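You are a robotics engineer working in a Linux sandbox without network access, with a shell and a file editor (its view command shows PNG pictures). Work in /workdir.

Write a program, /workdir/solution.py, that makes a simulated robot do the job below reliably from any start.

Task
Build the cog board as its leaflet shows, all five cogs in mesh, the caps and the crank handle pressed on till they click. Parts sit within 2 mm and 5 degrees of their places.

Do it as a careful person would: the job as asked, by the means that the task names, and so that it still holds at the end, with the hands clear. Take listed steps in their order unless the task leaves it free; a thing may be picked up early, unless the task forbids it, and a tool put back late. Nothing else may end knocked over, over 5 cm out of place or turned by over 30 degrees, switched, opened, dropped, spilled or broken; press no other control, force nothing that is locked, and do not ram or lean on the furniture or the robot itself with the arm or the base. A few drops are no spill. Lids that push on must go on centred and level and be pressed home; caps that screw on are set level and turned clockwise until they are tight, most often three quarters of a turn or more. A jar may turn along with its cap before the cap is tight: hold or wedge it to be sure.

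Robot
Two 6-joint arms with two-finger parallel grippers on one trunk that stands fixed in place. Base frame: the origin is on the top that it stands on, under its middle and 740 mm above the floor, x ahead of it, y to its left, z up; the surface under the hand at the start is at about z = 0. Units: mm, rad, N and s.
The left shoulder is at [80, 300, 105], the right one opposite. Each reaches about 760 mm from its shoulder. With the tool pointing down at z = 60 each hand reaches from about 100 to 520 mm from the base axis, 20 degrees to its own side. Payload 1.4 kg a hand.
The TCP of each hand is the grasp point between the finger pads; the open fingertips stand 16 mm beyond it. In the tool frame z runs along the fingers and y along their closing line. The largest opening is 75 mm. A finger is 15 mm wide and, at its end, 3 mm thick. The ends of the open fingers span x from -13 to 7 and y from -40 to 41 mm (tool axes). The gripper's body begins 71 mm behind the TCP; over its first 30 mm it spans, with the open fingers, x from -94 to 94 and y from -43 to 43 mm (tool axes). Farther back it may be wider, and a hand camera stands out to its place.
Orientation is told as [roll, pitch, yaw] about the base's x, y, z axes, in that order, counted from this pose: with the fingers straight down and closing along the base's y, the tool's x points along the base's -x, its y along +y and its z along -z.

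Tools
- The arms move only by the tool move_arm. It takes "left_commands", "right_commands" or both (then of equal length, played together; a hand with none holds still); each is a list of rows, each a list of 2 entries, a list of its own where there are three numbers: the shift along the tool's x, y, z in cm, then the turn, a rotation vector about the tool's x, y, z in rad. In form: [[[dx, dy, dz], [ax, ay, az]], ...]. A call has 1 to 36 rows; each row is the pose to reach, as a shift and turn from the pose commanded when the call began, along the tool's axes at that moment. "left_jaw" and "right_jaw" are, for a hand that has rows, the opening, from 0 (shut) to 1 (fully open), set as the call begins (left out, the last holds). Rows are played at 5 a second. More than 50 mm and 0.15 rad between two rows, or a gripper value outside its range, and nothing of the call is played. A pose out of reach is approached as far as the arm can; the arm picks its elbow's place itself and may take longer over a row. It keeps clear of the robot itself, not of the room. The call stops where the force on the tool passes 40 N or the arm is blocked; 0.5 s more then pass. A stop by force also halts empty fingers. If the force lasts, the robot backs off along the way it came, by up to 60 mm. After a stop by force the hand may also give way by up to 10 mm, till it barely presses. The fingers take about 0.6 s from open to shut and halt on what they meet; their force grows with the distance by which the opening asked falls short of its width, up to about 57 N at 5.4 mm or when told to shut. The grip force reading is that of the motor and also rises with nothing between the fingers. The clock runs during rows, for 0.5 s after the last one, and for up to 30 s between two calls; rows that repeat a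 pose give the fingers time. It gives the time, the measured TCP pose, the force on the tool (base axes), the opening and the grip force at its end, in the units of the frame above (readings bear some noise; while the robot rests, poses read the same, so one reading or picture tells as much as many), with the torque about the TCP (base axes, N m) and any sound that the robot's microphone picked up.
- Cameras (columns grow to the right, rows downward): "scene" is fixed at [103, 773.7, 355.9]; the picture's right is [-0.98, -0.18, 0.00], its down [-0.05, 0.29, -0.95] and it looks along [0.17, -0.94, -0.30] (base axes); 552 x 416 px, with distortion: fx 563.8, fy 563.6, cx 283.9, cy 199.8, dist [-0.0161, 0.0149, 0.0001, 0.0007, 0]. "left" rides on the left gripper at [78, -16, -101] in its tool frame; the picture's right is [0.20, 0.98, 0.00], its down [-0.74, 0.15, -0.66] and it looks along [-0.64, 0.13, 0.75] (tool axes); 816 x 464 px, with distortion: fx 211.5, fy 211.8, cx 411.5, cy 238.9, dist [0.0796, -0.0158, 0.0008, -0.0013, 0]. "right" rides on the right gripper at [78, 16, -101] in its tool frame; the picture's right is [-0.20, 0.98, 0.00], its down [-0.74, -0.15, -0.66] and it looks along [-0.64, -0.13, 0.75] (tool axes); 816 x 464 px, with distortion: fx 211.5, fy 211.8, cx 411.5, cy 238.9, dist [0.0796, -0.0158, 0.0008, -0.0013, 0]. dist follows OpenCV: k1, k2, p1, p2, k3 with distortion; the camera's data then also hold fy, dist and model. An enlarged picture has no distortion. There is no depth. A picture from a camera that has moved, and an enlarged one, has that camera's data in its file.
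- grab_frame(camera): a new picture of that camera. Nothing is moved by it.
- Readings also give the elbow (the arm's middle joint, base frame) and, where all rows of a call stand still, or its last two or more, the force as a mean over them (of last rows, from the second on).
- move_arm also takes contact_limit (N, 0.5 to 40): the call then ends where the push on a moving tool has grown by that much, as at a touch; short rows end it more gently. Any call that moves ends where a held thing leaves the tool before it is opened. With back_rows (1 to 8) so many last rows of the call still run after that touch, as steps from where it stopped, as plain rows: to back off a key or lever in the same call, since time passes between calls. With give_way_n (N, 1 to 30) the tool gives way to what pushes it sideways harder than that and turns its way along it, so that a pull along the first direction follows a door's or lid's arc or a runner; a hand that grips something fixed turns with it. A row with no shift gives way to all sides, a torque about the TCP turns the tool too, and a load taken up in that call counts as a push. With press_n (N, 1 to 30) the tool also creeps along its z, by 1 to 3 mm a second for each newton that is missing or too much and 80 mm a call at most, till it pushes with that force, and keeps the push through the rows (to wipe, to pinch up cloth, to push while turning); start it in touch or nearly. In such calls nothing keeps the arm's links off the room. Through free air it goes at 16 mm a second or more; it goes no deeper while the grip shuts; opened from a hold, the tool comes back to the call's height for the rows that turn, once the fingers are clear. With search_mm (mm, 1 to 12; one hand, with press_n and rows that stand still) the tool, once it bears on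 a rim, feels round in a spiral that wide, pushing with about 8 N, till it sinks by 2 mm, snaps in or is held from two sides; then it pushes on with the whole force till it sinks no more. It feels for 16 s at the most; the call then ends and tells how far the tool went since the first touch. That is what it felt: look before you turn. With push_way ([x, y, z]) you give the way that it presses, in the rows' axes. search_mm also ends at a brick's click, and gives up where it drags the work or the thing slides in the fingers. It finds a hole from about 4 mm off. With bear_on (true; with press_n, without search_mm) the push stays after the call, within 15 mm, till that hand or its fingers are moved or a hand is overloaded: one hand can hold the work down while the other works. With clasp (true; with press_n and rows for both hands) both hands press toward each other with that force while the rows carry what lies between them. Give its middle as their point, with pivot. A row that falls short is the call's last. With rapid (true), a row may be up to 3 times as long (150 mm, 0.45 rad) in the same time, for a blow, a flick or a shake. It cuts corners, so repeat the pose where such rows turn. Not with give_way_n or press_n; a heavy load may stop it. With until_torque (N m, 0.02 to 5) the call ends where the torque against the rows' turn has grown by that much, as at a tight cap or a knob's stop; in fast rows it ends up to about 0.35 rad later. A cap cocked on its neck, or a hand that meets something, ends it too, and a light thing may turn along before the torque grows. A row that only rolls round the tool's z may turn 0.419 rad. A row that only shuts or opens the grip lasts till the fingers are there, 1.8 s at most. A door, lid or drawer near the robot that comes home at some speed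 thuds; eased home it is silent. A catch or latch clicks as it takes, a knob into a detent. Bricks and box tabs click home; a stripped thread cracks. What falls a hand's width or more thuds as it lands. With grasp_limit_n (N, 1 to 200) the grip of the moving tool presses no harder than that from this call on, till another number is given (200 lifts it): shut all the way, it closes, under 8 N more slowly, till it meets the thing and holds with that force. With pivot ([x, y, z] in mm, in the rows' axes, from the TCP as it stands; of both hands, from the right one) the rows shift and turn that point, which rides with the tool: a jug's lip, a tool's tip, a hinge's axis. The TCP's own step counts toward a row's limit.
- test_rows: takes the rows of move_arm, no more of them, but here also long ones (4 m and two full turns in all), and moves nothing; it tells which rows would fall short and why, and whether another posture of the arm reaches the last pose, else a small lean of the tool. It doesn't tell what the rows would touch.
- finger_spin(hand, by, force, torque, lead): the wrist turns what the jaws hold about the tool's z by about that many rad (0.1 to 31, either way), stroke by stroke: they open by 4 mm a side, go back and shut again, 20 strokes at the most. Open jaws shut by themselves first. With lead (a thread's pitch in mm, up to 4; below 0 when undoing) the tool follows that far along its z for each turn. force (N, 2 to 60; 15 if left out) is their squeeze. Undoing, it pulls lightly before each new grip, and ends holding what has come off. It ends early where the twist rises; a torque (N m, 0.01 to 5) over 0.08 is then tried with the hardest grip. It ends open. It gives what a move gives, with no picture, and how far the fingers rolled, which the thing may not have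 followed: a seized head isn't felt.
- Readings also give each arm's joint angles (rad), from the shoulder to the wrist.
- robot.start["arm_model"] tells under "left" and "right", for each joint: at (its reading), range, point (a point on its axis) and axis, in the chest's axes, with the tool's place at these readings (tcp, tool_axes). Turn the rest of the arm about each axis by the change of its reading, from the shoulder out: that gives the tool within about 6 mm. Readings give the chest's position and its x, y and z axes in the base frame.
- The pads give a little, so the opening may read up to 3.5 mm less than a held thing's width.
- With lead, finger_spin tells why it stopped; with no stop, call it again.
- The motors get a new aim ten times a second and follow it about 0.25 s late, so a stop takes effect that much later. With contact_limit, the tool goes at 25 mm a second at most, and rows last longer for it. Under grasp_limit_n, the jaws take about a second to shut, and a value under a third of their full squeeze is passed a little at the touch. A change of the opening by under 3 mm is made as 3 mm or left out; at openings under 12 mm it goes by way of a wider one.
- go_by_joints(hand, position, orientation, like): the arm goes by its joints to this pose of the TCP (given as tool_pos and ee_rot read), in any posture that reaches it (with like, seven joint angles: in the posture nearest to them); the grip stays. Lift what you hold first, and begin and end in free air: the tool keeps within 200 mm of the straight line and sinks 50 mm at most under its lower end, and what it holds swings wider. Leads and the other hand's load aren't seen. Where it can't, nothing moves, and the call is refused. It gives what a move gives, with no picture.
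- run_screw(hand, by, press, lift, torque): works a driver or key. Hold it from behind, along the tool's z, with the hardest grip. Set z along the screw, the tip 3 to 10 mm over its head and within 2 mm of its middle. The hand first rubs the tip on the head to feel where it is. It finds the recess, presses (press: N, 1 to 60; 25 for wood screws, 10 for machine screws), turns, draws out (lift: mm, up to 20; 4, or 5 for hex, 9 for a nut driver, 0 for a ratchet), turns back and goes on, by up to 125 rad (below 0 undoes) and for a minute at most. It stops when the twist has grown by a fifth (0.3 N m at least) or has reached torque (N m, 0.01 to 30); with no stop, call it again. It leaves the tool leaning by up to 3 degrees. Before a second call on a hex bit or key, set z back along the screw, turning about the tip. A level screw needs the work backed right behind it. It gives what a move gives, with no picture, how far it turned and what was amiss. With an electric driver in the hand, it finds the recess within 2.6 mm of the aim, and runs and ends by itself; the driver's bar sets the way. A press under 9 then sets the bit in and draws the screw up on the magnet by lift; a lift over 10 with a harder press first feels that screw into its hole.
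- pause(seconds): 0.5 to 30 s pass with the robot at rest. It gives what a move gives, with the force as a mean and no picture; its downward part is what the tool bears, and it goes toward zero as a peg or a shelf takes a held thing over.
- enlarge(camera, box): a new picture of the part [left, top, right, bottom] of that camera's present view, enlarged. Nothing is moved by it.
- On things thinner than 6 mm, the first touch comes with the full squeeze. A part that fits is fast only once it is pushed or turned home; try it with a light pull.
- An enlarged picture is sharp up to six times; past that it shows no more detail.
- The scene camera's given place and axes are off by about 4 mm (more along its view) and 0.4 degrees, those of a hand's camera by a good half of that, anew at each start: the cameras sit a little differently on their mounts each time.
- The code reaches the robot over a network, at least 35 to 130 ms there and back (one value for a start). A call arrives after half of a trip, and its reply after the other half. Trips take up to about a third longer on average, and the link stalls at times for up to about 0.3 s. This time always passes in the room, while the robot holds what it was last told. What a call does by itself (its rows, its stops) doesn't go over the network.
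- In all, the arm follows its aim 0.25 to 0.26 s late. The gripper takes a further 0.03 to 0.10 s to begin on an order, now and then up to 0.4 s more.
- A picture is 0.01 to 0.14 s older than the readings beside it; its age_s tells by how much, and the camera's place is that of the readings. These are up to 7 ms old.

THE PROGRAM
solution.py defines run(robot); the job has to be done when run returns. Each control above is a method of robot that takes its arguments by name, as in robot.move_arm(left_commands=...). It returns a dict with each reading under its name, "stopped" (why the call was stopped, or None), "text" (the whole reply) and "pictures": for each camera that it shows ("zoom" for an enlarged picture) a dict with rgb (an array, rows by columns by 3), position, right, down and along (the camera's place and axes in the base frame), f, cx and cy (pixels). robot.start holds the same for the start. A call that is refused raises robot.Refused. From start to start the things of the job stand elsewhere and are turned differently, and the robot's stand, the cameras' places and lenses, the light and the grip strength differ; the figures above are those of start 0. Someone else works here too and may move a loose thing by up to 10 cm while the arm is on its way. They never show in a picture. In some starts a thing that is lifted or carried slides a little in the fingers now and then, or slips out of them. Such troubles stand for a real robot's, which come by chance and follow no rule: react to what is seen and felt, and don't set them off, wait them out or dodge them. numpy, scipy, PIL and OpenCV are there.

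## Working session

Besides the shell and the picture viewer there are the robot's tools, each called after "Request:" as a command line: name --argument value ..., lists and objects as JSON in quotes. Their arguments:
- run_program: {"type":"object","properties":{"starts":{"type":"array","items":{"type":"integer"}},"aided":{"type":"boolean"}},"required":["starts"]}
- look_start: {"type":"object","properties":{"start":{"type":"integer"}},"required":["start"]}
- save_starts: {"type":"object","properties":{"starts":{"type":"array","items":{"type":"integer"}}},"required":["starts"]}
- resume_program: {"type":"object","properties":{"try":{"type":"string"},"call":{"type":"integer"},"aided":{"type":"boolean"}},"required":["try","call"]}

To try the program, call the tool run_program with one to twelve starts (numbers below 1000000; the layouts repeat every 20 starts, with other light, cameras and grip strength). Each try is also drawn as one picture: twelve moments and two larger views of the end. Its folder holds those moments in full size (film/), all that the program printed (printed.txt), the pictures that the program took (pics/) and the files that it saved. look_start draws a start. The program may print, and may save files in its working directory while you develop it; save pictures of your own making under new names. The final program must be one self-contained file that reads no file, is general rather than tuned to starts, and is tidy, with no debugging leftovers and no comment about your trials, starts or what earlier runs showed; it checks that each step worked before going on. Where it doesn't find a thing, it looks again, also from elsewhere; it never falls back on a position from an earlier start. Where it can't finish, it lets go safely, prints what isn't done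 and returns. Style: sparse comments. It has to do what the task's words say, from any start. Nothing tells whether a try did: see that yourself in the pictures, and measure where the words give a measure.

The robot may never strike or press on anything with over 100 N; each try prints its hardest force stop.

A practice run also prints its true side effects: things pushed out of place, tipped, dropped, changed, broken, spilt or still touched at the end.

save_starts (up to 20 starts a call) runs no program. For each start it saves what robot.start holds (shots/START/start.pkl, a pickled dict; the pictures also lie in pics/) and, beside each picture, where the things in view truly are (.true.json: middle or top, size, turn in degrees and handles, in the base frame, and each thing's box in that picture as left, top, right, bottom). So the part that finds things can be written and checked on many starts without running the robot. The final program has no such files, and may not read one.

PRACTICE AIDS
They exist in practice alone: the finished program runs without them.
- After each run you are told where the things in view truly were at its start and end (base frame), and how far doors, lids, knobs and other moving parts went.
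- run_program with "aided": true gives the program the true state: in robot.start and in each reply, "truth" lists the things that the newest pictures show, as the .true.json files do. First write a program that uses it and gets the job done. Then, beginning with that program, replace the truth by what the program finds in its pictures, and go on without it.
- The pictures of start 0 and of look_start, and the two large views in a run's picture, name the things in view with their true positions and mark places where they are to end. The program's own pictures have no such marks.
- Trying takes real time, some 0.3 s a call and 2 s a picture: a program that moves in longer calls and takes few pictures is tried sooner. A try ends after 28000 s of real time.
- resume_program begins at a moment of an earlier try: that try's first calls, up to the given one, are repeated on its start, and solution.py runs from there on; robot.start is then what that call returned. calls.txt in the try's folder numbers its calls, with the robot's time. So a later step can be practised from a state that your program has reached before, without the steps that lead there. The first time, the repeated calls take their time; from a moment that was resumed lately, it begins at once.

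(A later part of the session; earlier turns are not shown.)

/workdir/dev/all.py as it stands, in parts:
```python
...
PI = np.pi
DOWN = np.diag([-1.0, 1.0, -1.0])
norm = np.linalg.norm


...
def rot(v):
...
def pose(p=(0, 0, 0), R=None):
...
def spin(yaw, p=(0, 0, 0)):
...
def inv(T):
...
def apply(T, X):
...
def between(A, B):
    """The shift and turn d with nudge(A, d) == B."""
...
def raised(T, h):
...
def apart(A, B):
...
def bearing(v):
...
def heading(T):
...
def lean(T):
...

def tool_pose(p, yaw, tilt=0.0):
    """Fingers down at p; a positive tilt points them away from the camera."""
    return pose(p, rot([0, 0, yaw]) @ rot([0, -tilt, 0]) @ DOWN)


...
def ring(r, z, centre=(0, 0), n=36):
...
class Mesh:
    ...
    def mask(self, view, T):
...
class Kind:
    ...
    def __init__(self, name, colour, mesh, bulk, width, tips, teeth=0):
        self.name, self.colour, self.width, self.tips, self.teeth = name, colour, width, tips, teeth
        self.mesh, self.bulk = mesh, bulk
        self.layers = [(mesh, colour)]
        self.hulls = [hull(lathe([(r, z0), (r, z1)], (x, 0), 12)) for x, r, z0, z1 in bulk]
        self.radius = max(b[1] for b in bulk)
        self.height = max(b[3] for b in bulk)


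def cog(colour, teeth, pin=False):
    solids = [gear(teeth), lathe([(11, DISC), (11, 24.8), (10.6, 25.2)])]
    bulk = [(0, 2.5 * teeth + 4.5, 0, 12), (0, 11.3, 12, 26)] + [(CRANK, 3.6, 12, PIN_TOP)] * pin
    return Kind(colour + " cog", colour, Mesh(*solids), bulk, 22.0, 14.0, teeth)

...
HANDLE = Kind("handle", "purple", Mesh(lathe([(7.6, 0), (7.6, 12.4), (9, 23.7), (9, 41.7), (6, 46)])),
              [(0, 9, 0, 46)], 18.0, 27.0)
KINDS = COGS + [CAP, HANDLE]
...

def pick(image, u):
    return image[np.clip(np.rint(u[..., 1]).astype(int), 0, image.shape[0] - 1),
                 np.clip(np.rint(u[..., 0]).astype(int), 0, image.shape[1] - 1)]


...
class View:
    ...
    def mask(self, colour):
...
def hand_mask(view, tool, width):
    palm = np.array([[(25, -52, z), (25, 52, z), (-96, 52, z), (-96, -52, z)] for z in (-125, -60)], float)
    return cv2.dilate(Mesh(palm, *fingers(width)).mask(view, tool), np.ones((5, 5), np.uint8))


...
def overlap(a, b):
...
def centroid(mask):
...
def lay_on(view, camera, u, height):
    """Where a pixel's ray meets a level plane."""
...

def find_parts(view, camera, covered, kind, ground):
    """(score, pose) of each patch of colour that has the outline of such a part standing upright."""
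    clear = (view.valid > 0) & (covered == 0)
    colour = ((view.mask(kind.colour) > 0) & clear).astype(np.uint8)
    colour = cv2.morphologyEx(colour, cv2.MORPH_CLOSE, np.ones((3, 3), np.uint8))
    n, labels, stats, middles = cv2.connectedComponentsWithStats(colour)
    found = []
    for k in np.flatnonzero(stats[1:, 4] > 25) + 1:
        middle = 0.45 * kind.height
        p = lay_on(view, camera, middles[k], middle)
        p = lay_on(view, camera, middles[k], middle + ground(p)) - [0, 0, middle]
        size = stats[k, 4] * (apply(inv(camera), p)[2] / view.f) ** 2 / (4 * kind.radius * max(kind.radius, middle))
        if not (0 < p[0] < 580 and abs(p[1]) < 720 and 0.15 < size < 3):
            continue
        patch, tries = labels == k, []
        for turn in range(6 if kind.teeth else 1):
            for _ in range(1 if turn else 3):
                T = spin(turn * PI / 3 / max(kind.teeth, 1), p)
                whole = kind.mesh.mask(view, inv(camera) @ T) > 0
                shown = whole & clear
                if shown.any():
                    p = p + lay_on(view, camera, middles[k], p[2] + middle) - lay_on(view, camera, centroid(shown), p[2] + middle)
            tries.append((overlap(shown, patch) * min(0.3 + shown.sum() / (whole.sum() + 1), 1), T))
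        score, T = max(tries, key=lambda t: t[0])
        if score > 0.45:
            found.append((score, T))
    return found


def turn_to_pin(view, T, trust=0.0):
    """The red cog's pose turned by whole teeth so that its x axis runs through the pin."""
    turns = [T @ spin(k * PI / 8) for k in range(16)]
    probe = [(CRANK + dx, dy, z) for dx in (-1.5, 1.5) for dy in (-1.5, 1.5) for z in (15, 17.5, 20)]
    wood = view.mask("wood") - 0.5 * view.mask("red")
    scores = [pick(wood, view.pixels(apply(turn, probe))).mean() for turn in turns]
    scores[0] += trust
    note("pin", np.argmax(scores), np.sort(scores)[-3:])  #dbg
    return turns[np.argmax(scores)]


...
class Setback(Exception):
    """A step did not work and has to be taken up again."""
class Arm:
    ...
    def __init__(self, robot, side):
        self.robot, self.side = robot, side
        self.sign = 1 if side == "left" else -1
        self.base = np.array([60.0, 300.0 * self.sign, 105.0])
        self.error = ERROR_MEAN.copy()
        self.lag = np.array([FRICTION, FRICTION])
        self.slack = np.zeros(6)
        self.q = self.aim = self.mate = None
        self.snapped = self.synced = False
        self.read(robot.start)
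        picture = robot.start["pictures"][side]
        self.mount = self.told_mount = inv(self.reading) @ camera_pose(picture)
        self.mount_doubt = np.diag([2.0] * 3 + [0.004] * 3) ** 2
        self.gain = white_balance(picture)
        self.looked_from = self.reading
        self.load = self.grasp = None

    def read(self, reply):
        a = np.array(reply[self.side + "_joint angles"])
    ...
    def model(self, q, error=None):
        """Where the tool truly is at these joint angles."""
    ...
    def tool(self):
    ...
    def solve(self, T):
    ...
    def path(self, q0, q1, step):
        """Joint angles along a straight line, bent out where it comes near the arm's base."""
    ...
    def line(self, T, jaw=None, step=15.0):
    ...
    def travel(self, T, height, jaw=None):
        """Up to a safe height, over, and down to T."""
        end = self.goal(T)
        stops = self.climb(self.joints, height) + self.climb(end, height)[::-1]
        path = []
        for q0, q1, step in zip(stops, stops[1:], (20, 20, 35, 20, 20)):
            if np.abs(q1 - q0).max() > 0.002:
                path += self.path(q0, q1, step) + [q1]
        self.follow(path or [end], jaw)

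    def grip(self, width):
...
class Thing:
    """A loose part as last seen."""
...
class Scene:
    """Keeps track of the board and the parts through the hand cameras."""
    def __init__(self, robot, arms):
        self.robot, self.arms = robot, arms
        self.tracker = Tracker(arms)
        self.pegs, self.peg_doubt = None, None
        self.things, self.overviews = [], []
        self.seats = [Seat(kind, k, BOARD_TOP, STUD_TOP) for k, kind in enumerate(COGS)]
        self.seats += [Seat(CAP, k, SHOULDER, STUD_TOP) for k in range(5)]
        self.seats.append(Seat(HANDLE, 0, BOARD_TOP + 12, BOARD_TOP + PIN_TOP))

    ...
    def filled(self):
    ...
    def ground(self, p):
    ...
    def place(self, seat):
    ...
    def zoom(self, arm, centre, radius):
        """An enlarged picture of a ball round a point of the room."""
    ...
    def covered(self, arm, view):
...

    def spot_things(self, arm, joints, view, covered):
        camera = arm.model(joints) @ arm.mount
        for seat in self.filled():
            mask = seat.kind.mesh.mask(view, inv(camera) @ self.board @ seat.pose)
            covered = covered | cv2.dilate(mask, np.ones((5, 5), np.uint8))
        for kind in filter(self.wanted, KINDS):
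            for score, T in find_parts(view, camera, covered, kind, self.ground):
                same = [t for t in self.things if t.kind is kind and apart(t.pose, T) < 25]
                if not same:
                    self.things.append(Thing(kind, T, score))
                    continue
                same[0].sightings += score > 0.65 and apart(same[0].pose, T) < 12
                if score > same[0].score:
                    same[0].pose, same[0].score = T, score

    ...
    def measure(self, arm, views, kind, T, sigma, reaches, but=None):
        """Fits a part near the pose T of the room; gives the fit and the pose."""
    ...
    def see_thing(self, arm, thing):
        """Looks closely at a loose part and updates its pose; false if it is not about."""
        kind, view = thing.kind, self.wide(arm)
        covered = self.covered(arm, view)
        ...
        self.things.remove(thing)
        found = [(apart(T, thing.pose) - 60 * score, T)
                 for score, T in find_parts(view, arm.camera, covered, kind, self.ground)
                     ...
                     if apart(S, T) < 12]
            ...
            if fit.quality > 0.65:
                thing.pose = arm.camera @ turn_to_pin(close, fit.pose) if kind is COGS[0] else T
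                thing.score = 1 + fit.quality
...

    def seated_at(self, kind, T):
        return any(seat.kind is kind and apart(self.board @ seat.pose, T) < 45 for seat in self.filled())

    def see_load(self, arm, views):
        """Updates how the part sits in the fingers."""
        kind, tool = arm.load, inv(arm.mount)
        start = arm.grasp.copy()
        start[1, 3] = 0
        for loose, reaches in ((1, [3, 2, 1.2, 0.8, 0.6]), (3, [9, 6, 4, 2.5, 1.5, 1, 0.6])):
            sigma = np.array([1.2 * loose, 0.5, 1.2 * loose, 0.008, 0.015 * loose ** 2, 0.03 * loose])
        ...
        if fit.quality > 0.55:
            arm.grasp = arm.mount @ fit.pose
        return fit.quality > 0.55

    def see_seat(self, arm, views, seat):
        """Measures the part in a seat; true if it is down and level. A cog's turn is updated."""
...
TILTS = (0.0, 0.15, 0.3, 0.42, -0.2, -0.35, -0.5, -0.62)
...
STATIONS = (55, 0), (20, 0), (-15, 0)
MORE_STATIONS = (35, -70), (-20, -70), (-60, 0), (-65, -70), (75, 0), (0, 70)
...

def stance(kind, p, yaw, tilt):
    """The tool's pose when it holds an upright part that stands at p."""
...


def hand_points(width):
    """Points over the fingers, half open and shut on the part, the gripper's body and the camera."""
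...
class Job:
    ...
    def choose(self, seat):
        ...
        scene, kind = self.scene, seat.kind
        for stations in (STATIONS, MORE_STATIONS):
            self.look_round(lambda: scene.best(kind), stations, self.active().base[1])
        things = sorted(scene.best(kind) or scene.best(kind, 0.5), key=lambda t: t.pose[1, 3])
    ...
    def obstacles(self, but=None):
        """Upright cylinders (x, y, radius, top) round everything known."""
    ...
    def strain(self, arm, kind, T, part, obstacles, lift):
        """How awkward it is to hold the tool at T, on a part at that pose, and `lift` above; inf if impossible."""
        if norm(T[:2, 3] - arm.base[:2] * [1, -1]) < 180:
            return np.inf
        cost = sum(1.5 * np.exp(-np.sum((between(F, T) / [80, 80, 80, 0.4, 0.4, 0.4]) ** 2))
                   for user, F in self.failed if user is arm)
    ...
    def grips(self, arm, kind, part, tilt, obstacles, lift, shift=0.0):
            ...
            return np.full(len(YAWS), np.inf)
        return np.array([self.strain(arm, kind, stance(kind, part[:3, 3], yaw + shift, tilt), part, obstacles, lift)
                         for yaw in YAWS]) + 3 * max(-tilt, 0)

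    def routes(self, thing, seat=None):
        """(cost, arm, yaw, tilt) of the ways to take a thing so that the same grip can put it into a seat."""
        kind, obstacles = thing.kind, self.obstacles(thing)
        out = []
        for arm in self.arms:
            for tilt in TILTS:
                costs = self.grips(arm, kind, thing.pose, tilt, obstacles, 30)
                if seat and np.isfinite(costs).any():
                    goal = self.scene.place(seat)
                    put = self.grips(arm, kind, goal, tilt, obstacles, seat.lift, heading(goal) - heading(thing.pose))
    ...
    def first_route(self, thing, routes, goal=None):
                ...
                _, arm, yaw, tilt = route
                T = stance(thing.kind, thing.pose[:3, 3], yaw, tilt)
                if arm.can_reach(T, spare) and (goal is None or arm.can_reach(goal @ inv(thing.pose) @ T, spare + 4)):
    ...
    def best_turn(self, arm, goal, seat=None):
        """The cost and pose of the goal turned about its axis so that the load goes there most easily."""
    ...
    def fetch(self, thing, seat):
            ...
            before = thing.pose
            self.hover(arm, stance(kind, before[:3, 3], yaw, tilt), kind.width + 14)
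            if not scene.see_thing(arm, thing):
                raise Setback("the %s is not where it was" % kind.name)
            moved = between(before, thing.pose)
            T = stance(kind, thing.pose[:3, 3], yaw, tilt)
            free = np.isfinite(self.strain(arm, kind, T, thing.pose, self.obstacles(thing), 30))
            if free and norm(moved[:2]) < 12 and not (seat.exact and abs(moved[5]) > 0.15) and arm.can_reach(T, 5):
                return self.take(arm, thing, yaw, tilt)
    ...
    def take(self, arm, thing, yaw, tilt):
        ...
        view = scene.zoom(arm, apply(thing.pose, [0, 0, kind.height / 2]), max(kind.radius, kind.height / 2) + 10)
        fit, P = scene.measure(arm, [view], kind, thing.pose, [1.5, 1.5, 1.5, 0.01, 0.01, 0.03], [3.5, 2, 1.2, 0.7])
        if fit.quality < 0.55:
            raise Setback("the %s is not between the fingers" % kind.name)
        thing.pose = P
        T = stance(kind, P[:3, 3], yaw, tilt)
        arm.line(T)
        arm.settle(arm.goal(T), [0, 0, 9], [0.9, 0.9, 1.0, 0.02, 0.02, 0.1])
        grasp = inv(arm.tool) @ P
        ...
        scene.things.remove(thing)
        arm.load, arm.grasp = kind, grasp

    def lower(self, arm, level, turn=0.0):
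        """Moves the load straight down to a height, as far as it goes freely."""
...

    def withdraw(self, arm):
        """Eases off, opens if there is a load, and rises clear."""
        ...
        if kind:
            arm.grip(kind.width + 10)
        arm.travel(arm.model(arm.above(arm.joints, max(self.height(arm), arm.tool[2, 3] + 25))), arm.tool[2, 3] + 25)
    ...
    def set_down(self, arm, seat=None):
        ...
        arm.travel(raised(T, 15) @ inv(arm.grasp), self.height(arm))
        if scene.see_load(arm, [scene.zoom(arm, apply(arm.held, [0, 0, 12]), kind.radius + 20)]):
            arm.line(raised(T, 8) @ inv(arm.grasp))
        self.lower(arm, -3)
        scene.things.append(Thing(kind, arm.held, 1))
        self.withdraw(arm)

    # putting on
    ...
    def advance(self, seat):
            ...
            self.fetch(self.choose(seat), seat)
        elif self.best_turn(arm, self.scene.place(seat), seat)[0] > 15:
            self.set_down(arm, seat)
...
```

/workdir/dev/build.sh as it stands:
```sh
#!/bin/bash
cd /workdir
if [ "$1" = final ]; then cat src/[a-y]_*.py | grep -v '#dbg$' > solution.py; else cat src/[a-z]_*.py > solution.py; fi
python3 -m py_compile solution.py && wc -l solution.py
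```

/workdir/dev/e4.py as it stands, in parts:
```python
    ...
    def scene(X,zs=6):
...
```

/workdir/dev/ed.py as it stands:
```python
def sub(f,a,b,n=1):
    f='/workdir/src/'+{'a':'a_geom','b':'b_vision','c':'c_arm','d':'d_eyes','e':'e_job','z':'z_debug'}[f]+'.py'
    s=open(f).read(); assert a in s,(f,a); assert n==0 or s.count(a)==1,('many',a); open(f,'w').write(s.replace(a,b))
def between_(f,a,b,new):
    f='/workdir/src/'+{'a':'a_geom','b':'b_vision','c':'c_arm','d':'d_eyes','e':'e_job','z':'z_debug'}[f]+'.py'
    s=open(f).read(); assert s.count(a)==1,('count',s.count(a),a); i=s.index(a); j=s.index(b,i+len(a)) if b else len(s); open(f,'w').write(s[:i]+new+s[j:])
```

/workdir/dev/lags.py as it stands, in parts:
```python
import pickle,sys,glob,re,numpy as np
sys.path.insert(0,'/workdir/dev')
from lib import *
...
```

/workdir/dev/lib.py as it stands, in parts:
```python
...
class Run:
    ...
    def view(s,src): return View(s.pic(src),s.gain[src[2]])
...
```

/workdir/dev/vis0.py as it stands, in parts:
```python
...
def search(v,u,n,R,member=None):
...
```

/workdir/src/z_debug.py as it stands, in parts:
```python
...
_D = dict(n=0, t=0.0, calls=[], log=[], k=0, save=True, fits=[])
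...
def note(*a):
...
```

View /tmp/m.png

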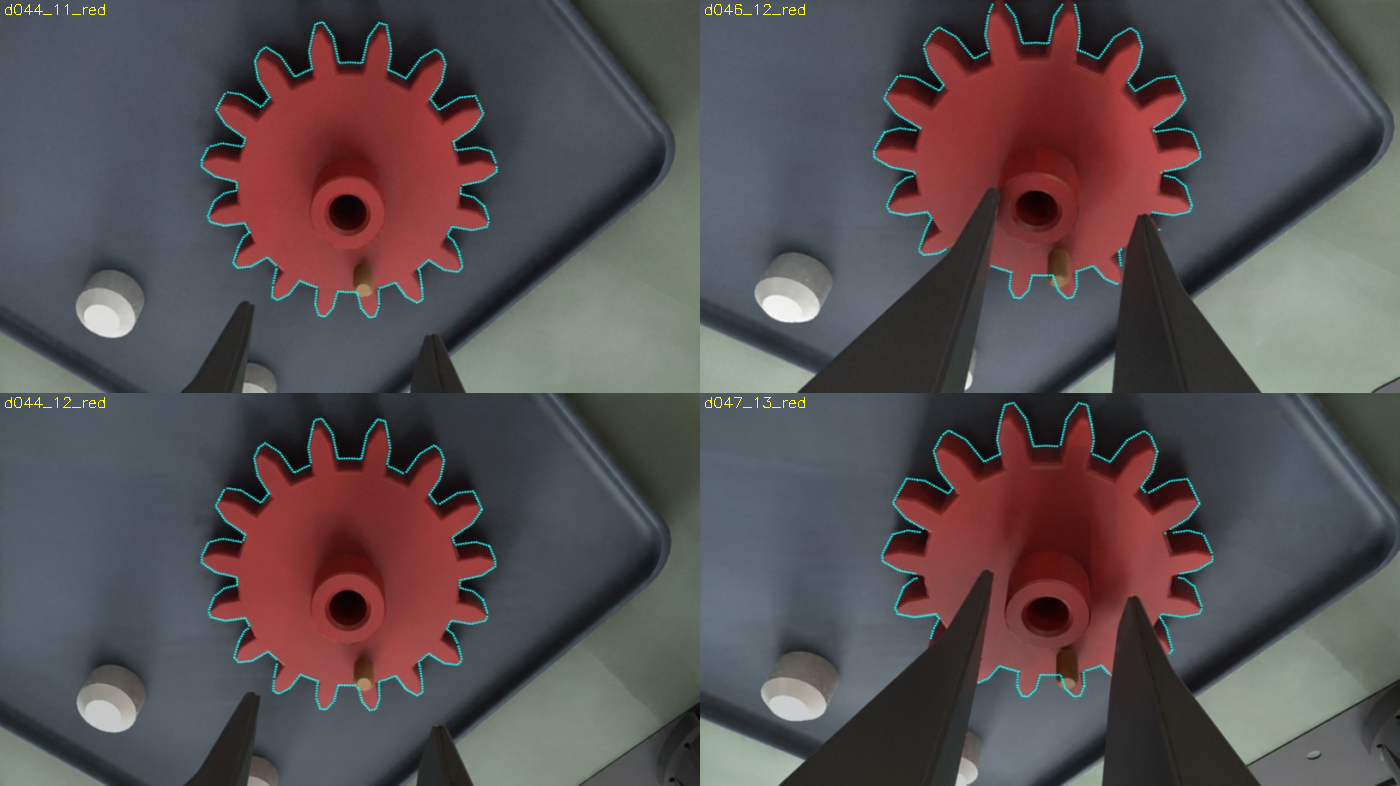

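```bash
cd /workdir && cp -r src /workdir/dev/src_019 && cat > /tmp/e.py <<'E'
import sys; sys.path.insert(0,'/workdir/dev')
from ed import *
# geometry
sub('a','''def tool_pose(''','''def slant(tool, part):
    """The angle between the fingers and a part's axis."""
    return np.arccos(np.clip(-tool[:3, 2] @ part[:3, 2], -1, 1))


def squared(grasp, limit=PI):
    """A part's pose in the tool once the pads have centred and squared it, slanting by `limit` at most."""
    axis = grasp[:3, 2]
    angle = np.clip(np.arctan2(axis[0], -axis[2]), -limit, limit)
    wanted = np.array([np.sin(angle), 0, -np.cos(angle)])
    turn = np.cross(axis, wanted)
    R = rot(turn * np.arctan2(norm(turn), axis @ wanted) / (norm(turn) + 1e-9))
    T = pose(PADS, R) @ pose(-PADS) @ grasp
    T[1, 3] = 0
    return T


def tool_pose(''')
sub('a','''norm = np.linalg.norm
''','''PADS = np.array([0.0, 0.0, 9.0])
norm = np.linalg.norm
''')
sub('b','''        self.height = max(b[3] for b in bulk)
''','''        self.height = max(b[3] for b in bulk)
        self.upright = [rot([0, 0, k * PI / 3 / teeth]) for k in range(6)] if teeth else [np.eye(3)]
        self.fallen = [rot(angle * axis) @ turn for axis in ring(1, 0, n=8 if teeth else 16)
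                       for angle in ((0.25, 0.55) if teeth else (PI / 2,)) for turn in self.upright[::2]]
        if self.height < 2 * self.radius and not teeth:
            self.fallen.append(DOWN)
''')
between_('b','def find_parts(','def turn_to_pin(','''def find_parts(view, camera, covered, kind, ground, attitudes):
    """(score, pose) of each patch of colour that has the outline of such a part in one of these attitudes."""
    clear = (view.valid > 0) & (covered == 0)
    colour = ((view.mask(kind.colour) > 0) & clear).astype(np.uint8)
    colour = cv2.morphologyEx(colour, cv2.MORPH_CLOSE, np.ones((3, 3), np.uint8))
    _, labels, stats, middles = cv2.connectedComponentsWithStats(colour)
    centre = np.array([0, 0, 0.45 * kind.height])
    found = []
    for k in np.flatnonzero(stats[1:, 4] > 25) + 1:
        level = ground(lay_on(view, camera, middles[k], centre[2]))
        p = lay_on(view, camera, middles[k], level + centre[2])
        size = stats[k, 4] * (apply(inv(camera), p)[2] / view.f) ** 2 / (4 * kind.radius * max(kind.radius, centre[2]))
        if not (0 < p[0] < 580 and abs(p[1]) < 720 and 0.15 < size < 3):
            continue
        patch, tries, shift = labels == k, [], np.zeros(3)
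        for R in attitudes:
            height = level - ((kind.mesh.points - centre) @ R[2]).min()
            p = lay_on(view, camera, middles[k], height)
            for _ in range(3 if not tries else 1 if R[2, 2] > 0.999 else 2):
                T = pose(p + shift - R @ centre, R)
                whole = kind.mesh.mask(view, inv(camera) @ T) > 0
                shown = whole & clear
                if shown.any():
                    shift = shift + p - lay_on(view, camera, centroid(shown), height)
            tries.append((overlap(shown, patch) * min(0.3 + shown.sum() / (whole.sum() + 1), 1), T))
        score, T = max(tries, key=lambda t: t[0])
        if score > 0.45:
            found.append((score, T))
    return found


''')
# arm
sub('c','''zip(stops, stops[1:], (20, 20, 35, 20, 20))''','''zip(stops, stops[1:], (12, 20, 35, 20, 6))''')
sub('c','''        self.load = self.grasp = None
''','''        self.load = self.grasp = None
        self.doubts = 0
''')
# eyes
sub('d','''        self.things, self.overviews = [], []
''','''        self.things, self.overviews, self.lost = [], [], set()
''')
between_('d','    def spot_things(','                same = [t for','''    def find(self, view, camera, covered, kind):
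        """Parts of a kind in a picture; once one has been lost, also those that have fallen over."""
        return find_parts(view, camera, covered, kind, self.ground, kind.upright + kind.fallen * (kind in self.lost))

    def spot_things(self, arm, joints, view, covered):
        camera = arm.model(joints) @ arm.mount
        seated = [(seat.kind, cv2.dilate(seat.kind.mesh.mask(view, inv(camera) @ self.board @ seat.pose), BRUSH))
                  for seat in self.filled()]
        for kind in filter(self.wanted, KINDS):
            masks = [mask for other, mask in seated if other is kind or kind not in self.lost]
            for score, T in self.find(view, camera, np.max([covered] + masks, 0), kind):
''')
sub('b','np.ones((5, 5), np.uint8)','BRUSH',0)
sub('b','''

def pick(image''','''BRUSH = np.ones((5, 5), np.uint8)


def pick(image''')
between_('d','        found = [(apart(T, thing.pose) - 60','                thing.pose = arm.camera @ turn_to_pin','''        found = [(apart(T, thing.pose) - 60 * score, T) for score, T in self.find(view, arm.camera, covered, kind)
                 if apart(T, thing.pose) < 140 and not self.seated_at(kind, T)]
        for _, T in sorted(found, key=lambda f: f[0])[:2]:
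            close = self.zoom(arm, apply(T, [0, 0, kind.height / 2]), max(kind.radius, kind.height / 2) + 14)
            fit, T = self.study_thing(arm, close, kind, T)
            if fit.quality > 0.65:
''')
sub('d','''    def seated_at(''','''    def study_thing(self, arm, view, kind, near):
        """Fits a loose part as standing upright or, if that explains the picture badly, as fallen."""
        def guesses(attitudes, within):
            found = find_parts(view, arm.camera, self.covered(arm, view), kind, self.ground, attitudes)
            return sorted((T for _, T in found if apart(T, near) < within), key=lambda T: apart(T, near))[:1]

        start = (guesses(kind.upright, 12) + [near])[0]
        best = self.measure(arm, [view], kind, start, [5, 5, 4, 0.015, 0.015, 0.1], [4, 2.5, 1.5, 1, 0.7])
        least = max(best[0].quality + 0.08, 0.75)
        for group in np.array_split(kind.fallen, 4) if least < 0.95 else []:
            for start in guesses(group, kind.height + 12):
                fit, T = self.measure(arm, [view], kind, start, [10, 10, 10, 0.2, 0.2, 0.2], [5, 4, 3, 2.5, 1.5, 1, 0.7])
                if fit.quality > least:
                    best, least = (fit, T), fit.quality
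        return best

    def seated_at(''')
sub('d','''        start = arm.grasp.copy()
        start[1, 3] = 0
''','''        start = squared(arm.grasp)
''')
sub('d','''            arm.grasp = arm.mount @ fit.pose
        return fit.quality > 0.55
''','''            arm.grasp = arm.mount @ fit.pose
        arm.doubts = 0 if fit.quality > 0.55 else arm.doubts + 1
        return not arm.doubts
''')
# job
between_('e','def stance(','def hand_points(','''def stance(kind, part, yaw, tilt):
    """The tool's pose when it holds a part that has this pose."""
    angle = slant(tool_pose([0, 0, 0], yaw, tilt), part)
    rise = kind.tips + (6.3 * np.cos(angle) + 6.4 * np.sin(angle) if angle < MOST_SLANT else 4)
    return tool_pose(apply(part, [0, 0, rise]), yaw, tilt) @ pose(-PADS)


''')
sub('e','''YAWS = ''','''MOST_SLANT, FALLEN = 0.7, 0.14
YAWS = ''')
sub('e','stance(thing.kind, thing.pose[:3, 3], yaw, tilt)','stance(thing.kind, thing.pose, yaw, tilt)')
sub('e','stance(kind, before[:3, 3], yaw, tilt)','stance(kind, before, yaw, tilt)')
sub('e','stance(kind, thing.pose[:3, 3], yaw, tilt)','stance(kind, thing.pose, yaw, tilt)',0)
sub('e','stance(kind, P[:3, 3], yaw, tilt)','stance(kind, P, yaw, tilt)')
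sub('e','arm.goal(T), [0, 0, 9], ','arm.goal(T), PADS, ')
sub('e','''        if norm(T[:2, 3] - arm.base[:2] * [1, -1]) < 180:
            return np.inf
''','''        if norm(T[:2, 3] - arm.mate.base[:2]) < 180:
            return np.inf
        if abs(T[:3, 1] @ part[:3, 2]) > FALLEN or kind.teeth and slant(T, part) > MOST_SLANT:
            return np.inf
''')
sub('e','''        return np.array([self.strain(arm, kind, stance(kind, part[:3, 3], yaw + shift, tilt), part, obstacles, lift)
                         for yaw in YAWS]) + 3 * max(-tilt, 0)
''','''        poses = [stance(kind, part, yaw + shift, tilt) for yaw in YAWS]
        costs = np.array([self.strain(arm, kind, T, part, obstacles, lift) for T in poses])
        return costs + ([12 * slant(T, part) for T in poses] if lean(part) > FALLEN else 3 * max(-tilt, 0))
''')
sub('e','''        kind, obstacles = thing.kind, self.obstacles(thing)
        out = []
        for arm in self.arms:
            for tilt in TILTS:
                costs = self.grips(arm, kind, thing.pose, tilt, obstacles, 30)
                if seat and np.isfinite(costs).any():
''','''        kind, obstacles, fallen = thing.kind, self.obstacles(thing), lean(thing.pose) > FALLEN
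        out = []
        for arm in self.arms:
            for tilt in TILTS + ((0.6,) if fallen else ()):
                costs = self.grips(arm, kind, thing.pose, tilt, obstacles, 30)
                if seat and not fallen and np.isfinite(costs).any():
''')
sub('e','''        for stations in (STATIONS, MORE_STATIONS):
''','''        if not scene.best(kind):
            scene.lost.add(kind)
        for stations in (STATIONS, MORE_STATIONS):
''')
sub('e','''            moved = between(before, thing.pose)
''','''            moved = between(before, thing.pose)
            same = norm(moved[:2]) < 12 and lean(inv(before) @ thing.pose) < 0.2
''')
sub('e','''            if free and norm(moved[:2]) < 12 and not''','''            if free and same and not''')
sub('e','''        fit, P = scene.measure(arm, [view], kind, thing.pose, [1.5, 1.5, 1.5, 0.01, 0.01, 0.03], [3.5, 2, 1.2, 0.7])
''','''        sway = 0.04 if lean(thing.pose) > FALLEN else 0.01
        fit, P = scene.measure(arm, [view], kind, thing.pose, [1.5, 1.5, 1.5, sway, sway, 0.03], [3.5, 2, 1.2, 0.7])
''')
sub('e','''        arm.load, arm.grasp = kind, grasp
''','''        arm.load, arm.grasp, arm.doubts = kind, squared(grasp), 0
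        if slant(arm.tool, P) > MOST_SLANT:
            # It will be stood up as far as the ground allows, and drop onto its base from there.
            arm.grasp, arm.doubts = squared(grasp, 0.85 if kind is HANDLE else 0.55), 2
''')
sub('e','''    def withdraw(self, arm):''','''    def withdraw(self, arm, room=10):''')
sub('e','arm.grip(kind.width + 10)','arm.grip(kind.width + room)')
sub('e','''        if scene.see_load(arm, [scene.zoom(arm, apply(arm.held, [0, 0, 12]), kind.radius + 20)]):
            arm.line(raised(T, 8) @ inv(arm.grasp))
        self.lower(arm, -3)
        scene.things.append(Thing(kind, arm.held, 1))
        self.withdraw(arm)
''','''        if not arm.doubts:
            scene.see_load(arm, [scene.zoom(arm, apply(arm.held, [0, 0, 12]), kind.radius + 25)])
        arm.line(raised(T, 8) @ inv(arm.grasp))
        self.lower(arm, -3)
        scene.things.append(Thing(kind, spin(heading(arm.held), T[:3, 3]), 1))
        self.withdraw(arm, 24)
''')
sub('e','''        elif self.best_turn(arm, self.scene.place(seat), seat)[0] > 15:''','''        elif arm.doubts > 1 or self.best_turn(arm, self.scene.place(seat), seat)[0] > 15:''')
E
python3 /tmp/e.py && cat >> src/z_debug.py <<'E'

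import json as _js, re as _re
def _scenario():
    try: return _js.load(open("/workdir/dev/test.json")).get(_re.search(r"start(\d+)", _os.getcwd()).group(1), {})
    except Exception: return {}
_S = _scenario()
_put_on, _set_down, _press, _job_init = Job.put_on, Job.set_down, Job.press, Job.__init__
def _ji(s, robot):
    _job_init(s, robot); print("scenario", _S) if _S else None
def _po(s, arm, seat):
    k = str(s.scene.seats.index(seat)); d = _S.get("drop", {}).pop(k, None)
    if d:
        share, height, tilt, yaw = d[:4]
        start, goal = arm.held, s.scene.place(seat)
        p = start[:3, 3] * (1 - share) + goal[:3, 3] * share + np.r_[d[4:6] or [0, 0], 0]; p[2] = height
        a = bearing(p - arm.base) + yaw
        for t in (tilt, tilt * .8, tilt * .6, 0):
            T = pose(p, rot([-np.sin(a) * -t, np.cos(a) * -t, 0]) @ arm.tool[:3, :3] @ np.eye(3))
            T = pose(p, rot(np.array([-np.sin(a), np.cos(a), 0]) * -t) @ rot([0, 0, bearing(p - arm.base) - bearing(arm.tool[:3, 3] - arm.base)]) @ arm.tool[:3, :3])
            if arm.solve(T) is not None: break
        arm.travel(T, s.height(arm)); note("TESTDROP", seat.name, p, t)
        arm.grip(75); arm.grip(0)
        raise Setback("test drop")
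    _D["seat"] = k
    return _put_on(s, arm, seat)
def _pr(s, arm, forces):
    if arm.load and _D.get("seat") in _S.get("weak", []): forces = [3] if forces[0] < 10 else []
    return _press(s, arm, forces)
Job.put_on, Job.press, Job.__init__ = _po, _pr, _ji
_see_seat = Scene.see_seat
def _ss(s, arm, views, seat):
    k = str(s.seats.index(seat))
    if _S.get("blind", {}).get(k, 0) > 0 and not seat.done:
        _S["blind"][k] -= 1; note("TESTBLIND", seat.name); return False
    return _see_seat(s, arm, views, seat)
Scene.see_seat = _ss
E
dev/build.sh; cat > dev/test.json <<'E'
{"100": {"drop": {"1": [0.0, 65, 0, 0], "5": [0.0, 55, 0, 0], "10": [0.0, 75, 0, 0]}, "weak": ["6", "10"]},
 "101": {"drop": {"6": [0.0, 90, 1.1, 0], "10": [0.0, 100, 0.8, 0]}, "blind": {"2": 1}},
 "102": {"drop": {"2": [0.35, 115, 0, 0], "8": [0.3, 110, 1.1, 1.57], "10": [0.3, 120, 0.8, -1.57]}},
 "103": {"drop": {"3": [0.6, 115, 0, 0], "7": [0.8, 110, 0.3, 0]}, "weak": ["9"]},
 "104": {"drop": {"4": [0.75, 115, 0, 0], "9": [0.2, 110, 1.2, -1.0], "10": [0.6, 125, 0.3, 0]}},
 "105": {"drop": {"0": [0.55, 115, 0, 0], "5": [0.3, 100, 1.2, 0.7]}, "blind": {"3": 3}}}
E
```

```text
1836 solution.py
```

Request:
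run_program --starts '[100,101,102,103,104,105]'

```text
start 100: the program ran to its end; ended at 558 s after 461 calls; force stops 0; side effects: cog cap0 is still touched; picture: runs/020_start100/film.png
truly, at the start (base frame, mm): cog board middle [290.0, -130.0, 29.0], turned -90.0 degrees; red cog middle [275.0, 150.0, 17.0], turned 142.0 degrees; yellow cog middle [255.0, -380.0, 17.0], turned -154.0 degrees; blue cog middle [405.0, 145.0, 17.0], turned 68.0 degrees; orange cog middle [345.0, -390.0, 17.0], turned -6.0 degrees; white peg cap middle [250.0, 237.0, 13.0], turned -90.0 degrees; white peg cap middle [310.0, 237.0, 13.0], turned -90.0 degrees; white peg cap middle [370.0, 237.0, 13.0], turned -90.0 degrees; white peg cap middle [345.0, -480.0, 13.0], turned -90.0 degrees; white peg cap middle [428.0, -385.0, 13.0], turned -90.0 degrees; purple crank handle middle [428.0, -475.0, 27.0], turned -90.0 degrees; big cog tray middle [340.0, 175.0, 6.0], turned -90.0 degrees; small cog tray middle [340.0, -430.0, 6.0], turned -90.0 degrees; cog board leaflet middle [598.0, -23.0, 133.0], turned -90.0 degrees
truly, at the end (base frame, mm): cog board middle [290.0, -130.0, 29.0], turned -90.0 degrees; red cog middle [281.0, -39.0, 34.0], turned -90.0 degrees; yellow cog middle [310.0, -93.0, 34.0], turned -74.0 degrees; blue cog middle [282.0, -141.0, 34.0], turned 46.0 degrees; green cog middle [314.0, -193.0, 34.0], turned 174.0 degrees; orange cog middle [286.0, -242.0, 34.0], turned 10.0 degrees; white peg cap middle [216.0, 168.0, 132.0], turned 49.0 degrees; white peg cap middle [310.0, -93.0, 57.0], turned 178.0 degrees; white peg cap middle [281.0, -39.0, 57.0], turned -161.0 degrees; white peg cap middle [314.0, -193.0, 57.0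], turned -19.0 degrees; white peg cap middle [282.0, -141.0, 57.0], turned -59.0 degrees; purple crank handle middle [428.0, -475.0, 27.0], turned -90.0 degrees; small cog tray middle [340.0, -430.0, 6.0], turned -90.0 degrees; big cog tray middle [340.0, 175.0, 6.0], turned -90.0 degrees; cog board leaflet middle [598.0, -23.0, 133.0], turned -90.0 degrees
scenario {'drop': {'1': [0.0, 65, 0, 0], '5': [0.0, 55, 0, 0], '10': [0.0, 75, 0, 0]}, 'weak': ['6', '10']}
test drop
the yellow cog has slipped out
test drop
the cap has slipped out
the cap is not where it was
there is no free place for the cap
there is no free place for the cap
there is no free place for the cap
there is no free place for the cap
there is no free place for the cap
there is no free place for the cap
there is no free place for the cap
there is no free place for the cap
there is no free place for the cap
there is no free place for the cap
there is no free place for the cap
there is no free place for the cap
Not done: cap over the orange cog, handle
calls 461 cpu 41

start 101: the program ran to its end; ended at 540 s after 515 calls; force stops 0; side effects: none; picture: runs/020_start101/film.png
truly, at the start (base frame, mm): cog board middle [240.0, 20.0, 29.0], turned -90.0 degrees; red cog middle [225.0, 300.0, 17.0], turned 142.0 degrees; yellow cog middle [205.0, -265.0, 17.0], turned -146.0 degrees; blue cog middle [355.0, 295.0, 17.0], turned 68.0 degrees; green cog middle [222.0, -353.0, 17.0], turned -72.0 degrees; orange cog middle [296.0, -263.0, 17.0], turned 2.0 degrees; white peg cap middle [200.0, 387.0, 13.0], turned -90.0 degrees; white peg cap middle [260.0, 387.0, 13.0], turned -90.0 degrees; white peg cap middle [320.0, 387.0, 13.0], turned -90.0 degrees; white peg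 cap middle [308.0, -352.0, 13.0], turned -82.0 degrees; white peg cap middle [377.0, -247.0, 13.0], turned -82.0 degrees; purple crank handle middle [389.0, -336.0, 27.0], turned -82.0 degrees; small cog tray middle [296.0, -303.0, 6.0], turned -82.0 degrees; big cog tray middle [290.0, 325.0, 6.0], turned -90.0 degrees; cog board leaflet middle [552.0, 176.0, 133.0], turned -88.0 degrees
truly, at the end (base frame, mm): cog board middle [240.0, 20.0, 29.0], turned -90.0 degrees; red cog middle [231.0, 111.0, 34.0], turned -90.0 degrees; yellow cog middle [260.0, 57.0, 34.0], turned -29.0 degrees; blue cog middle [232.0, 8.0, 34.0], turned 21.0 degrees; green cog middle [264.0, -43.0, 34.0], turned 65.0 degrees; orange cog middle [236.0, -92.0, 34.0], turned 41.0 degrees; white peg cap middle [260.0, 57.0, 57.0], turned 170.0 degrees; white peg cap middle [231.0, 111.0, 57.0], turned -172.0 degrees; white peg cap middle [232.0, 9.0, 57.0], turned -162.0 degrees; white peg cap middle [236.0, -92.0, 57.0], turned -23.0 degrees; white peg cap middle [264.0, -43.0, 57.0], turned -31.0 degrees; purple crank handle middle [81.0, 118.0, 9.0], turned -174.0 degrees; big cog tray middle [290.0, 325.0, 6.0], turned -90.0 degrees; small cog tray middle [296.0, -303.0, 6.0], turned -82.0 degrees; cog board leaflet middle [552.0, 176.0, 133.0], turned -88.0 degrees
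scenario {'drop': {'6': [0.0, 90, 1.1, 0], '10': [0.0, 100, 0.8, 0]}, 'blind': {'2': 1}}
the left arm was stopped: out of reach
test drop
the handle has slipped out
the handle is out of reach
the handle is out of reach
the handle is out of reach
the handle is out of reach
the handle is out of reach
the handle is out of reach
the handle is out of reach
Not done: handle
calls 515 cpu 28

start 102: the program ran to its end; ended at 607 s after 458 calls; force stops 0; side effects: none; picture: runs/020_start102/film.png
truly, at the start (base frame, mm): cog board middle [290.0, -130.0, 29.0], turned -90.0 degrees; red cog middle [275.0, 150.0, 17.0], turned 142.0 degrees; yellow cog middle [259.0, -473.0, 17.0], turned 162.0 degrees; blue cog middle [405.0, 145.0, 17.0], turned 68.0 degrees; green cog middle [149.0, -405.0, 13.0], turned 4.0 degrees; orange cog middle [353.0, -406.0, 17.0], turned -1.0 degrees; white peg cap middle [250.0, 237.0, 13.0], turned -90.0 degrees; white peg cap middle [310.0, 237.0, 13.0], turned -90.0 degrees; white peg cap middle [370.0, 237.0, 13.0], turned -90.0 degrees; white peg cap middle [360.0, -496.0, 13.0], turned -85.0 degrees; white peg cap middle [435.0, -395.0, 13.0], turned -85.0 degrees; purple crank handle middle [443.0, -484.0, 27.0], turned -85.0 degrees; big cog tray middle [340.0, 175.0, 6.0], turned -90.0 degrees; small cog tray middle [351.0, -447.0, 6.0], turned -85.0 degrees; cog board leaflet middle [595.0, 16.0, 133.0], turned -93.0 degrees
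truly, at the end (base frame, mm): cog board middle [290.0, -130.0, 29.0], turned -90.0 degrees; red cog middle [281.0, -39.0, 34.0], turned -90.0 degrees; green cog middle [314.0, -194.0, 34.0], turned 173.0 degrees; orange cog middle [286.0, -241.0, 34.0], turned 11.0 degrees; white peg cap middle [281.0, -39.0, 57.0], turned -130.0 degrees; white peg cap middle [314.0, -193.0, 57.0], turned -48.0 degrees; white peg cap middle [382.0, -258.0, 10.0], turned 25.0 degrees; purple crank handle middle [443.0, -484.0, 27.0], turned -85.0 degrees; small cog tray middle [351.0, -447.0, 6.0], turned -85.0 degrees; big cog tray middle [340.0, 175.0, 6.0], turned -90.0 degrees
scenario {'drop': {'2': [0.35, 115, 0, 0], '8': [0.3, 110, 1.1, 1.57], '10': [0.3, 120, 0.8, -1.57]}}
the yellow cog is not between the fingers
test drop
the blue cog has slipped out
test drop
the cap has slipped out
the cap is not where it was
the cap is out of reach
the cap is not where it was
the cap is out of reach
the cap is not where it was
the cap is out of reach
the cap is out of reach
the cap is out of reach
the cap is out of reach
Not done: cap over the orange cog, handle
calls 458 cpu 44

start 103: the program ran to its end; ended at 489 s after 387 calls; force stops 0; side effects: none; picture: runs/020_start103/film.png
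truly, at the start (base frame, mm): cog board middle [290.0, 120.0, 29.0], turned -90.0 degrees; red cog middle [275.0, 400.0, 17.0], turned 142.0 degrees; yellow cog middle [254.0, -150.0, 17.0], turned -151.0 degrees; blue cog middle [405.0, 395.0, 17.0], turned 68.0 degrees; green cog middle [274.0, -258.0, 17.0], turned -155.0 degrees; orange cog middle [344.0, -155.0, 17.0], turned -3.0 degrees; white peg cap middle [250.0, 487.0, 13.0], turned -90.0 degrees; white peg cap middle [310.0, 487.0, 13.0], turned -90.0 degrees; white peg cap middle [370.0, 487.0, 13.0], turned -90.0 degrees; white peg cap middle [348.0, -245.0, 13.0], turned -87.0 degrees; white peg cap middle [427.0, -146.0, 13.0], turned -87.0 degrees; purple crank handle middle [431.0, -236.0, 27.0], turned -87.0 degrees; small cog tray middle [341.0, -195.0, 6.0], turned -87.0 degrees; big cog tray middle [340.0, 425.0, 6.0], turned -90.0 degrees; cog board leaflet middle [598.0, 232.0, 133.0], turned -90.0 degrees
truly, at the end (base frame, mm): cog board middle [290.0, 120.0, 29.0], turned -90.0 degrees; red cog middle [280.0, 211.0, 34.0], turned -91.0 degrees; yellow cog middle [310.0, 157.0, 34.0], turned -116.0 degrees; blue cog middle [282.0, 109.0, 34.0], turned 19.0 degrees; green cog middle [314.0, 57.0, 34.0], turned 104.0 degrees; orange cog middle [287.0, 8.0, 34.0], turned 8.0 degrees; white peg cap middle [281.0, 211.0, 57.0], turned -159.0 degrees; white peg cap middle [310.0, 157.0, 57.0], turned -151.0 degrees; white peg cap middle [353.0, 161.0, 31.0], turned 79.0 degrees; white peg cap middle [314.0, 57.0, 57.0], turned -9.0 degrees; white peg cap middle [282.0, 109.0, 57.0], turned -22.0 degrees; purple crank handle middle [431.0, -236.0, 27.0], turned -87.0 degrees; big cog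 tray middle [340.0, 425.0, 6.0], turned -90.0 degrees; small cog tray middle [341.0, -195.0, 6.0], turned -87.0 degrees; cog board leaflet middle [598.0, 232.0, 133.0], turned -90.0 degrees
scenario {'drop': {'3': [0.6, 115, 0, 0], '7': [0.8, 110, 0.3, 0]}, 'weak': ['9']}
the yellow cog is not between the fingers
test drop
the green cog has slipped out
test drop
the cap has slipped out
the cap is out of reach
the cap is out of reach
the cap is out of reach
the cap is out of reach
the cap is out of reach
the cap is out of reach
the cap is out of reach
the cap is out of reach
Not done: cap over the orange cog, handle
calls 387 cpu 33

start 104: the program ran to its end; ended at 721 s after 485 calls; force stops 0; side effects: cog cap3 is still touched; picture: runs/020_start104/film.png
truly, at the start (base frame, mm): cog board middle [290.0, -230.0, 29.0], turned -90.0 degrees; red cog middle [275.0, 50.0, 17.0], turned 142.0 degrees; yellow cog middle [276.0, -598.0, 17.0], turned 129.0 degrees; blue cog middle [405.0, 45.0, 17.0], turned 68.0 degrees; green cog middle [109.0, -505.0, 13.0], turned 62.0 degrees; orange cog middle [353.0, -494.0, 17.0], turned 4.0 degrees; white peg cap middle [250.0, 137.0, 13.0], turned -90.0 degrees; white peg cap middle [310.0, 137.0, 13.0], turned -90.0 degrees; white peg cap middle [370.0, 137.0, 13.0], turned -90.0 degrees; white peg cap middle [368.0, -583.0, 13.0], turned -80.0 degrees; white peg cap middle [434.0, -476.0, 13.0], turned -80.0 degrees; purple crank handle middle [449.0, -564.0, 27.0], turned -80.0 degrees; small cog tray middle [355.0, -535.0, 6.0], turned -80.0 degrees; big cog tray middle [340.0, 75.0, 6.0], turned -90.0 degrees
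truly, at the end (base frame, mm): cog board middle [290.0, -230.0, 29.0], turned -90.0 degrees; red cog middle [281.0, -140.0, 34.0], turned -91.0 degrees; yellow cog middle [309.0, -193.0, 34.0], turned -72.0 degrees; blue cog middle [281.0, -242.0, 34.0], turned 45.0 degrees; green cog middle [314.0, -293.0, 34.0], turned 104.0 degrees; orange cog middle [286.0, -341.0, 34.0], turned 38.0 degrees; white peg cap middle [282.0, -241.0, 57.0], turned -137.0 degrees; white peg cap middle [310.0, -193.0, 57.0], turned -128.0 degrees; white peg cap middle [281.0, -139.0, 57.0], turned -118.0 degrees; white peg cap middle [213.0, 170.0, 135.0], turned -124.0 degrees; white peg cap middle [314.0, -293.0, 57.0], turned -1.0 degrees; purple crank handle middle [453.0, -562.0, 27.0], turned -81.0 degrees; big cog tray middle [340.0, 75.0, 6.0], turned -90.0 degrees; small cog tray middle [358.0, -532.0, 6.0], turned -81.0 degrees
scenario {'drop': {'4': [0.75, 115, 0, 0], '9': [0.2, 110, 1.2, -1.0], '10': [0.6, 125, 0.3, 0]}}
test drop
the orange cog has slipped out
test drop
the cap has slipped out
there is no free place for the cap
there is no free place for the cap
there is no free place for the cap
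there is no free place for the cap
there is no free place for the cap
there is no free place for the cap
there is no free place for the cap
there is no free place for the cap
there is no free place for the cap
there is no free place for the cap
there is no free place for the cap
Not done: cap over the orange cog, handle
calls 485 cpu 66

start 105: the program ran to its end; ended at 510 s after 404 calls; force stops 0; side effects: cog cap0 is still touched; picture: runs/020_start105/film.png
truly, at the start (base frame, mm): cog board middle [290.0, -130.0, 29.0], turned -90.0 degrees; red cog middle [275.0, 150.0, 17.0], turned 142.0 degrees; yellow cog middle [118.0, -423.0, 13.0], turned 165.0 degrees; blue cog middle [405.0, 145.0, 17.0], turned 68.0 degrees; green cog middle [184.0, -518.0, 13.0], turned -26.0 degrees; orange cog middle [360.0, -409.0, 17.0], turned -9.0 degrees; white peg cap middle [250.0, 237.0, 13.0], turned -90.0 degrees; white peg cap middle [310.0, 237.0, 13.0], turned -90.0 degrees; white peg cap middle [370.0, 237.0, 13.0], turned -90.0 degrees; white peg cap middle [356.0, -499.0, 13.0], turned -93.0 degrees; white peg cap middle [443.0, -408.0, 13.0], turned -93.0 degrees; purple crank handle middle [439.0, -498.0, 27.0], turned -93.0 degrees; big cog tray middle [340.0, 175.0, 6.0], turned -90.0 degrees; small cog tray middle [353.0, -449.0, 6.0], turned -93.0 degrees; cog board leaflet middle [588.0, -14.0, 133.0], turned -90.0 degrees
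truly, at the end (base frame, mm): cog board middle [290.0, -130.0, 29.0], turned -90.0 degrees; red cog middle [281.0, -39.0, 34.0], turned -90.0 degrees; yellow cog middle [310.0, -93.0, 34.0], turned -73.0 degrees; blue cog middle [282.0, -141.0, 34.0], turned 47.0 degrees; green cog middle [314.0, -193.0, 34.0], turned -6.0 degrees; orange cog middle [286.0, -242.0, 34.0], turned 10.0 degrees; white peg cap middle [216.0, 168.0, 124.0], turned 65.0 degrees; white peg cap middle [281.0, -39.0, 57.0], turned 180.0 degrees; white peg cap middle [390.0, 229.0, 13.0], turned -92.0 degrees; white peg cap middle [356.0, -499.0, 13.0], turned -93.0 degrees; white peg cap middle [443.0, -408.0, 13.0], turned -93.0 degrees; purple crank handle middle [439.0, -498.0, 27.0], turned -93.0 degrees; small cog tray middle [353.0, -449.0, 6.0], turned -93.0 degrees; big cog tray middle [359.0, 169.0, 6.0], turned -92.0 degrees; cog board leaflet middle [589.0, -14.0, 133.0], turned -91.0 degrees
scenario {'drop': {'0': [0.55, 115, 0, 0], '5': [0.3, 100, 1.2, 0.7]}, 'blind': {'3': 3}}
the red cog is not between the fingers
the left arm was stopped: stopped in row 10 (left hand): the held thing left the tool; the commanded pose is now the measured one
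the red cog has slipped out
test drop
the cap has slipped out
the cap is not between the fingers
the cap keeps moving
there is no free place for the cap
there is no free place for the cap
there is no free place for the cap
there is no free place for the cap
there is no free place for the cap
there is no free place for the cap
there is no free place for the cap
there is no free place for the cap
there is no free place for the cap
there is no free place for the cap
Not done: cap over the yellow cog, cap over the blue cog, cap over the green cog, cap over the orange cog, handle
calls 404 cpu 33
```

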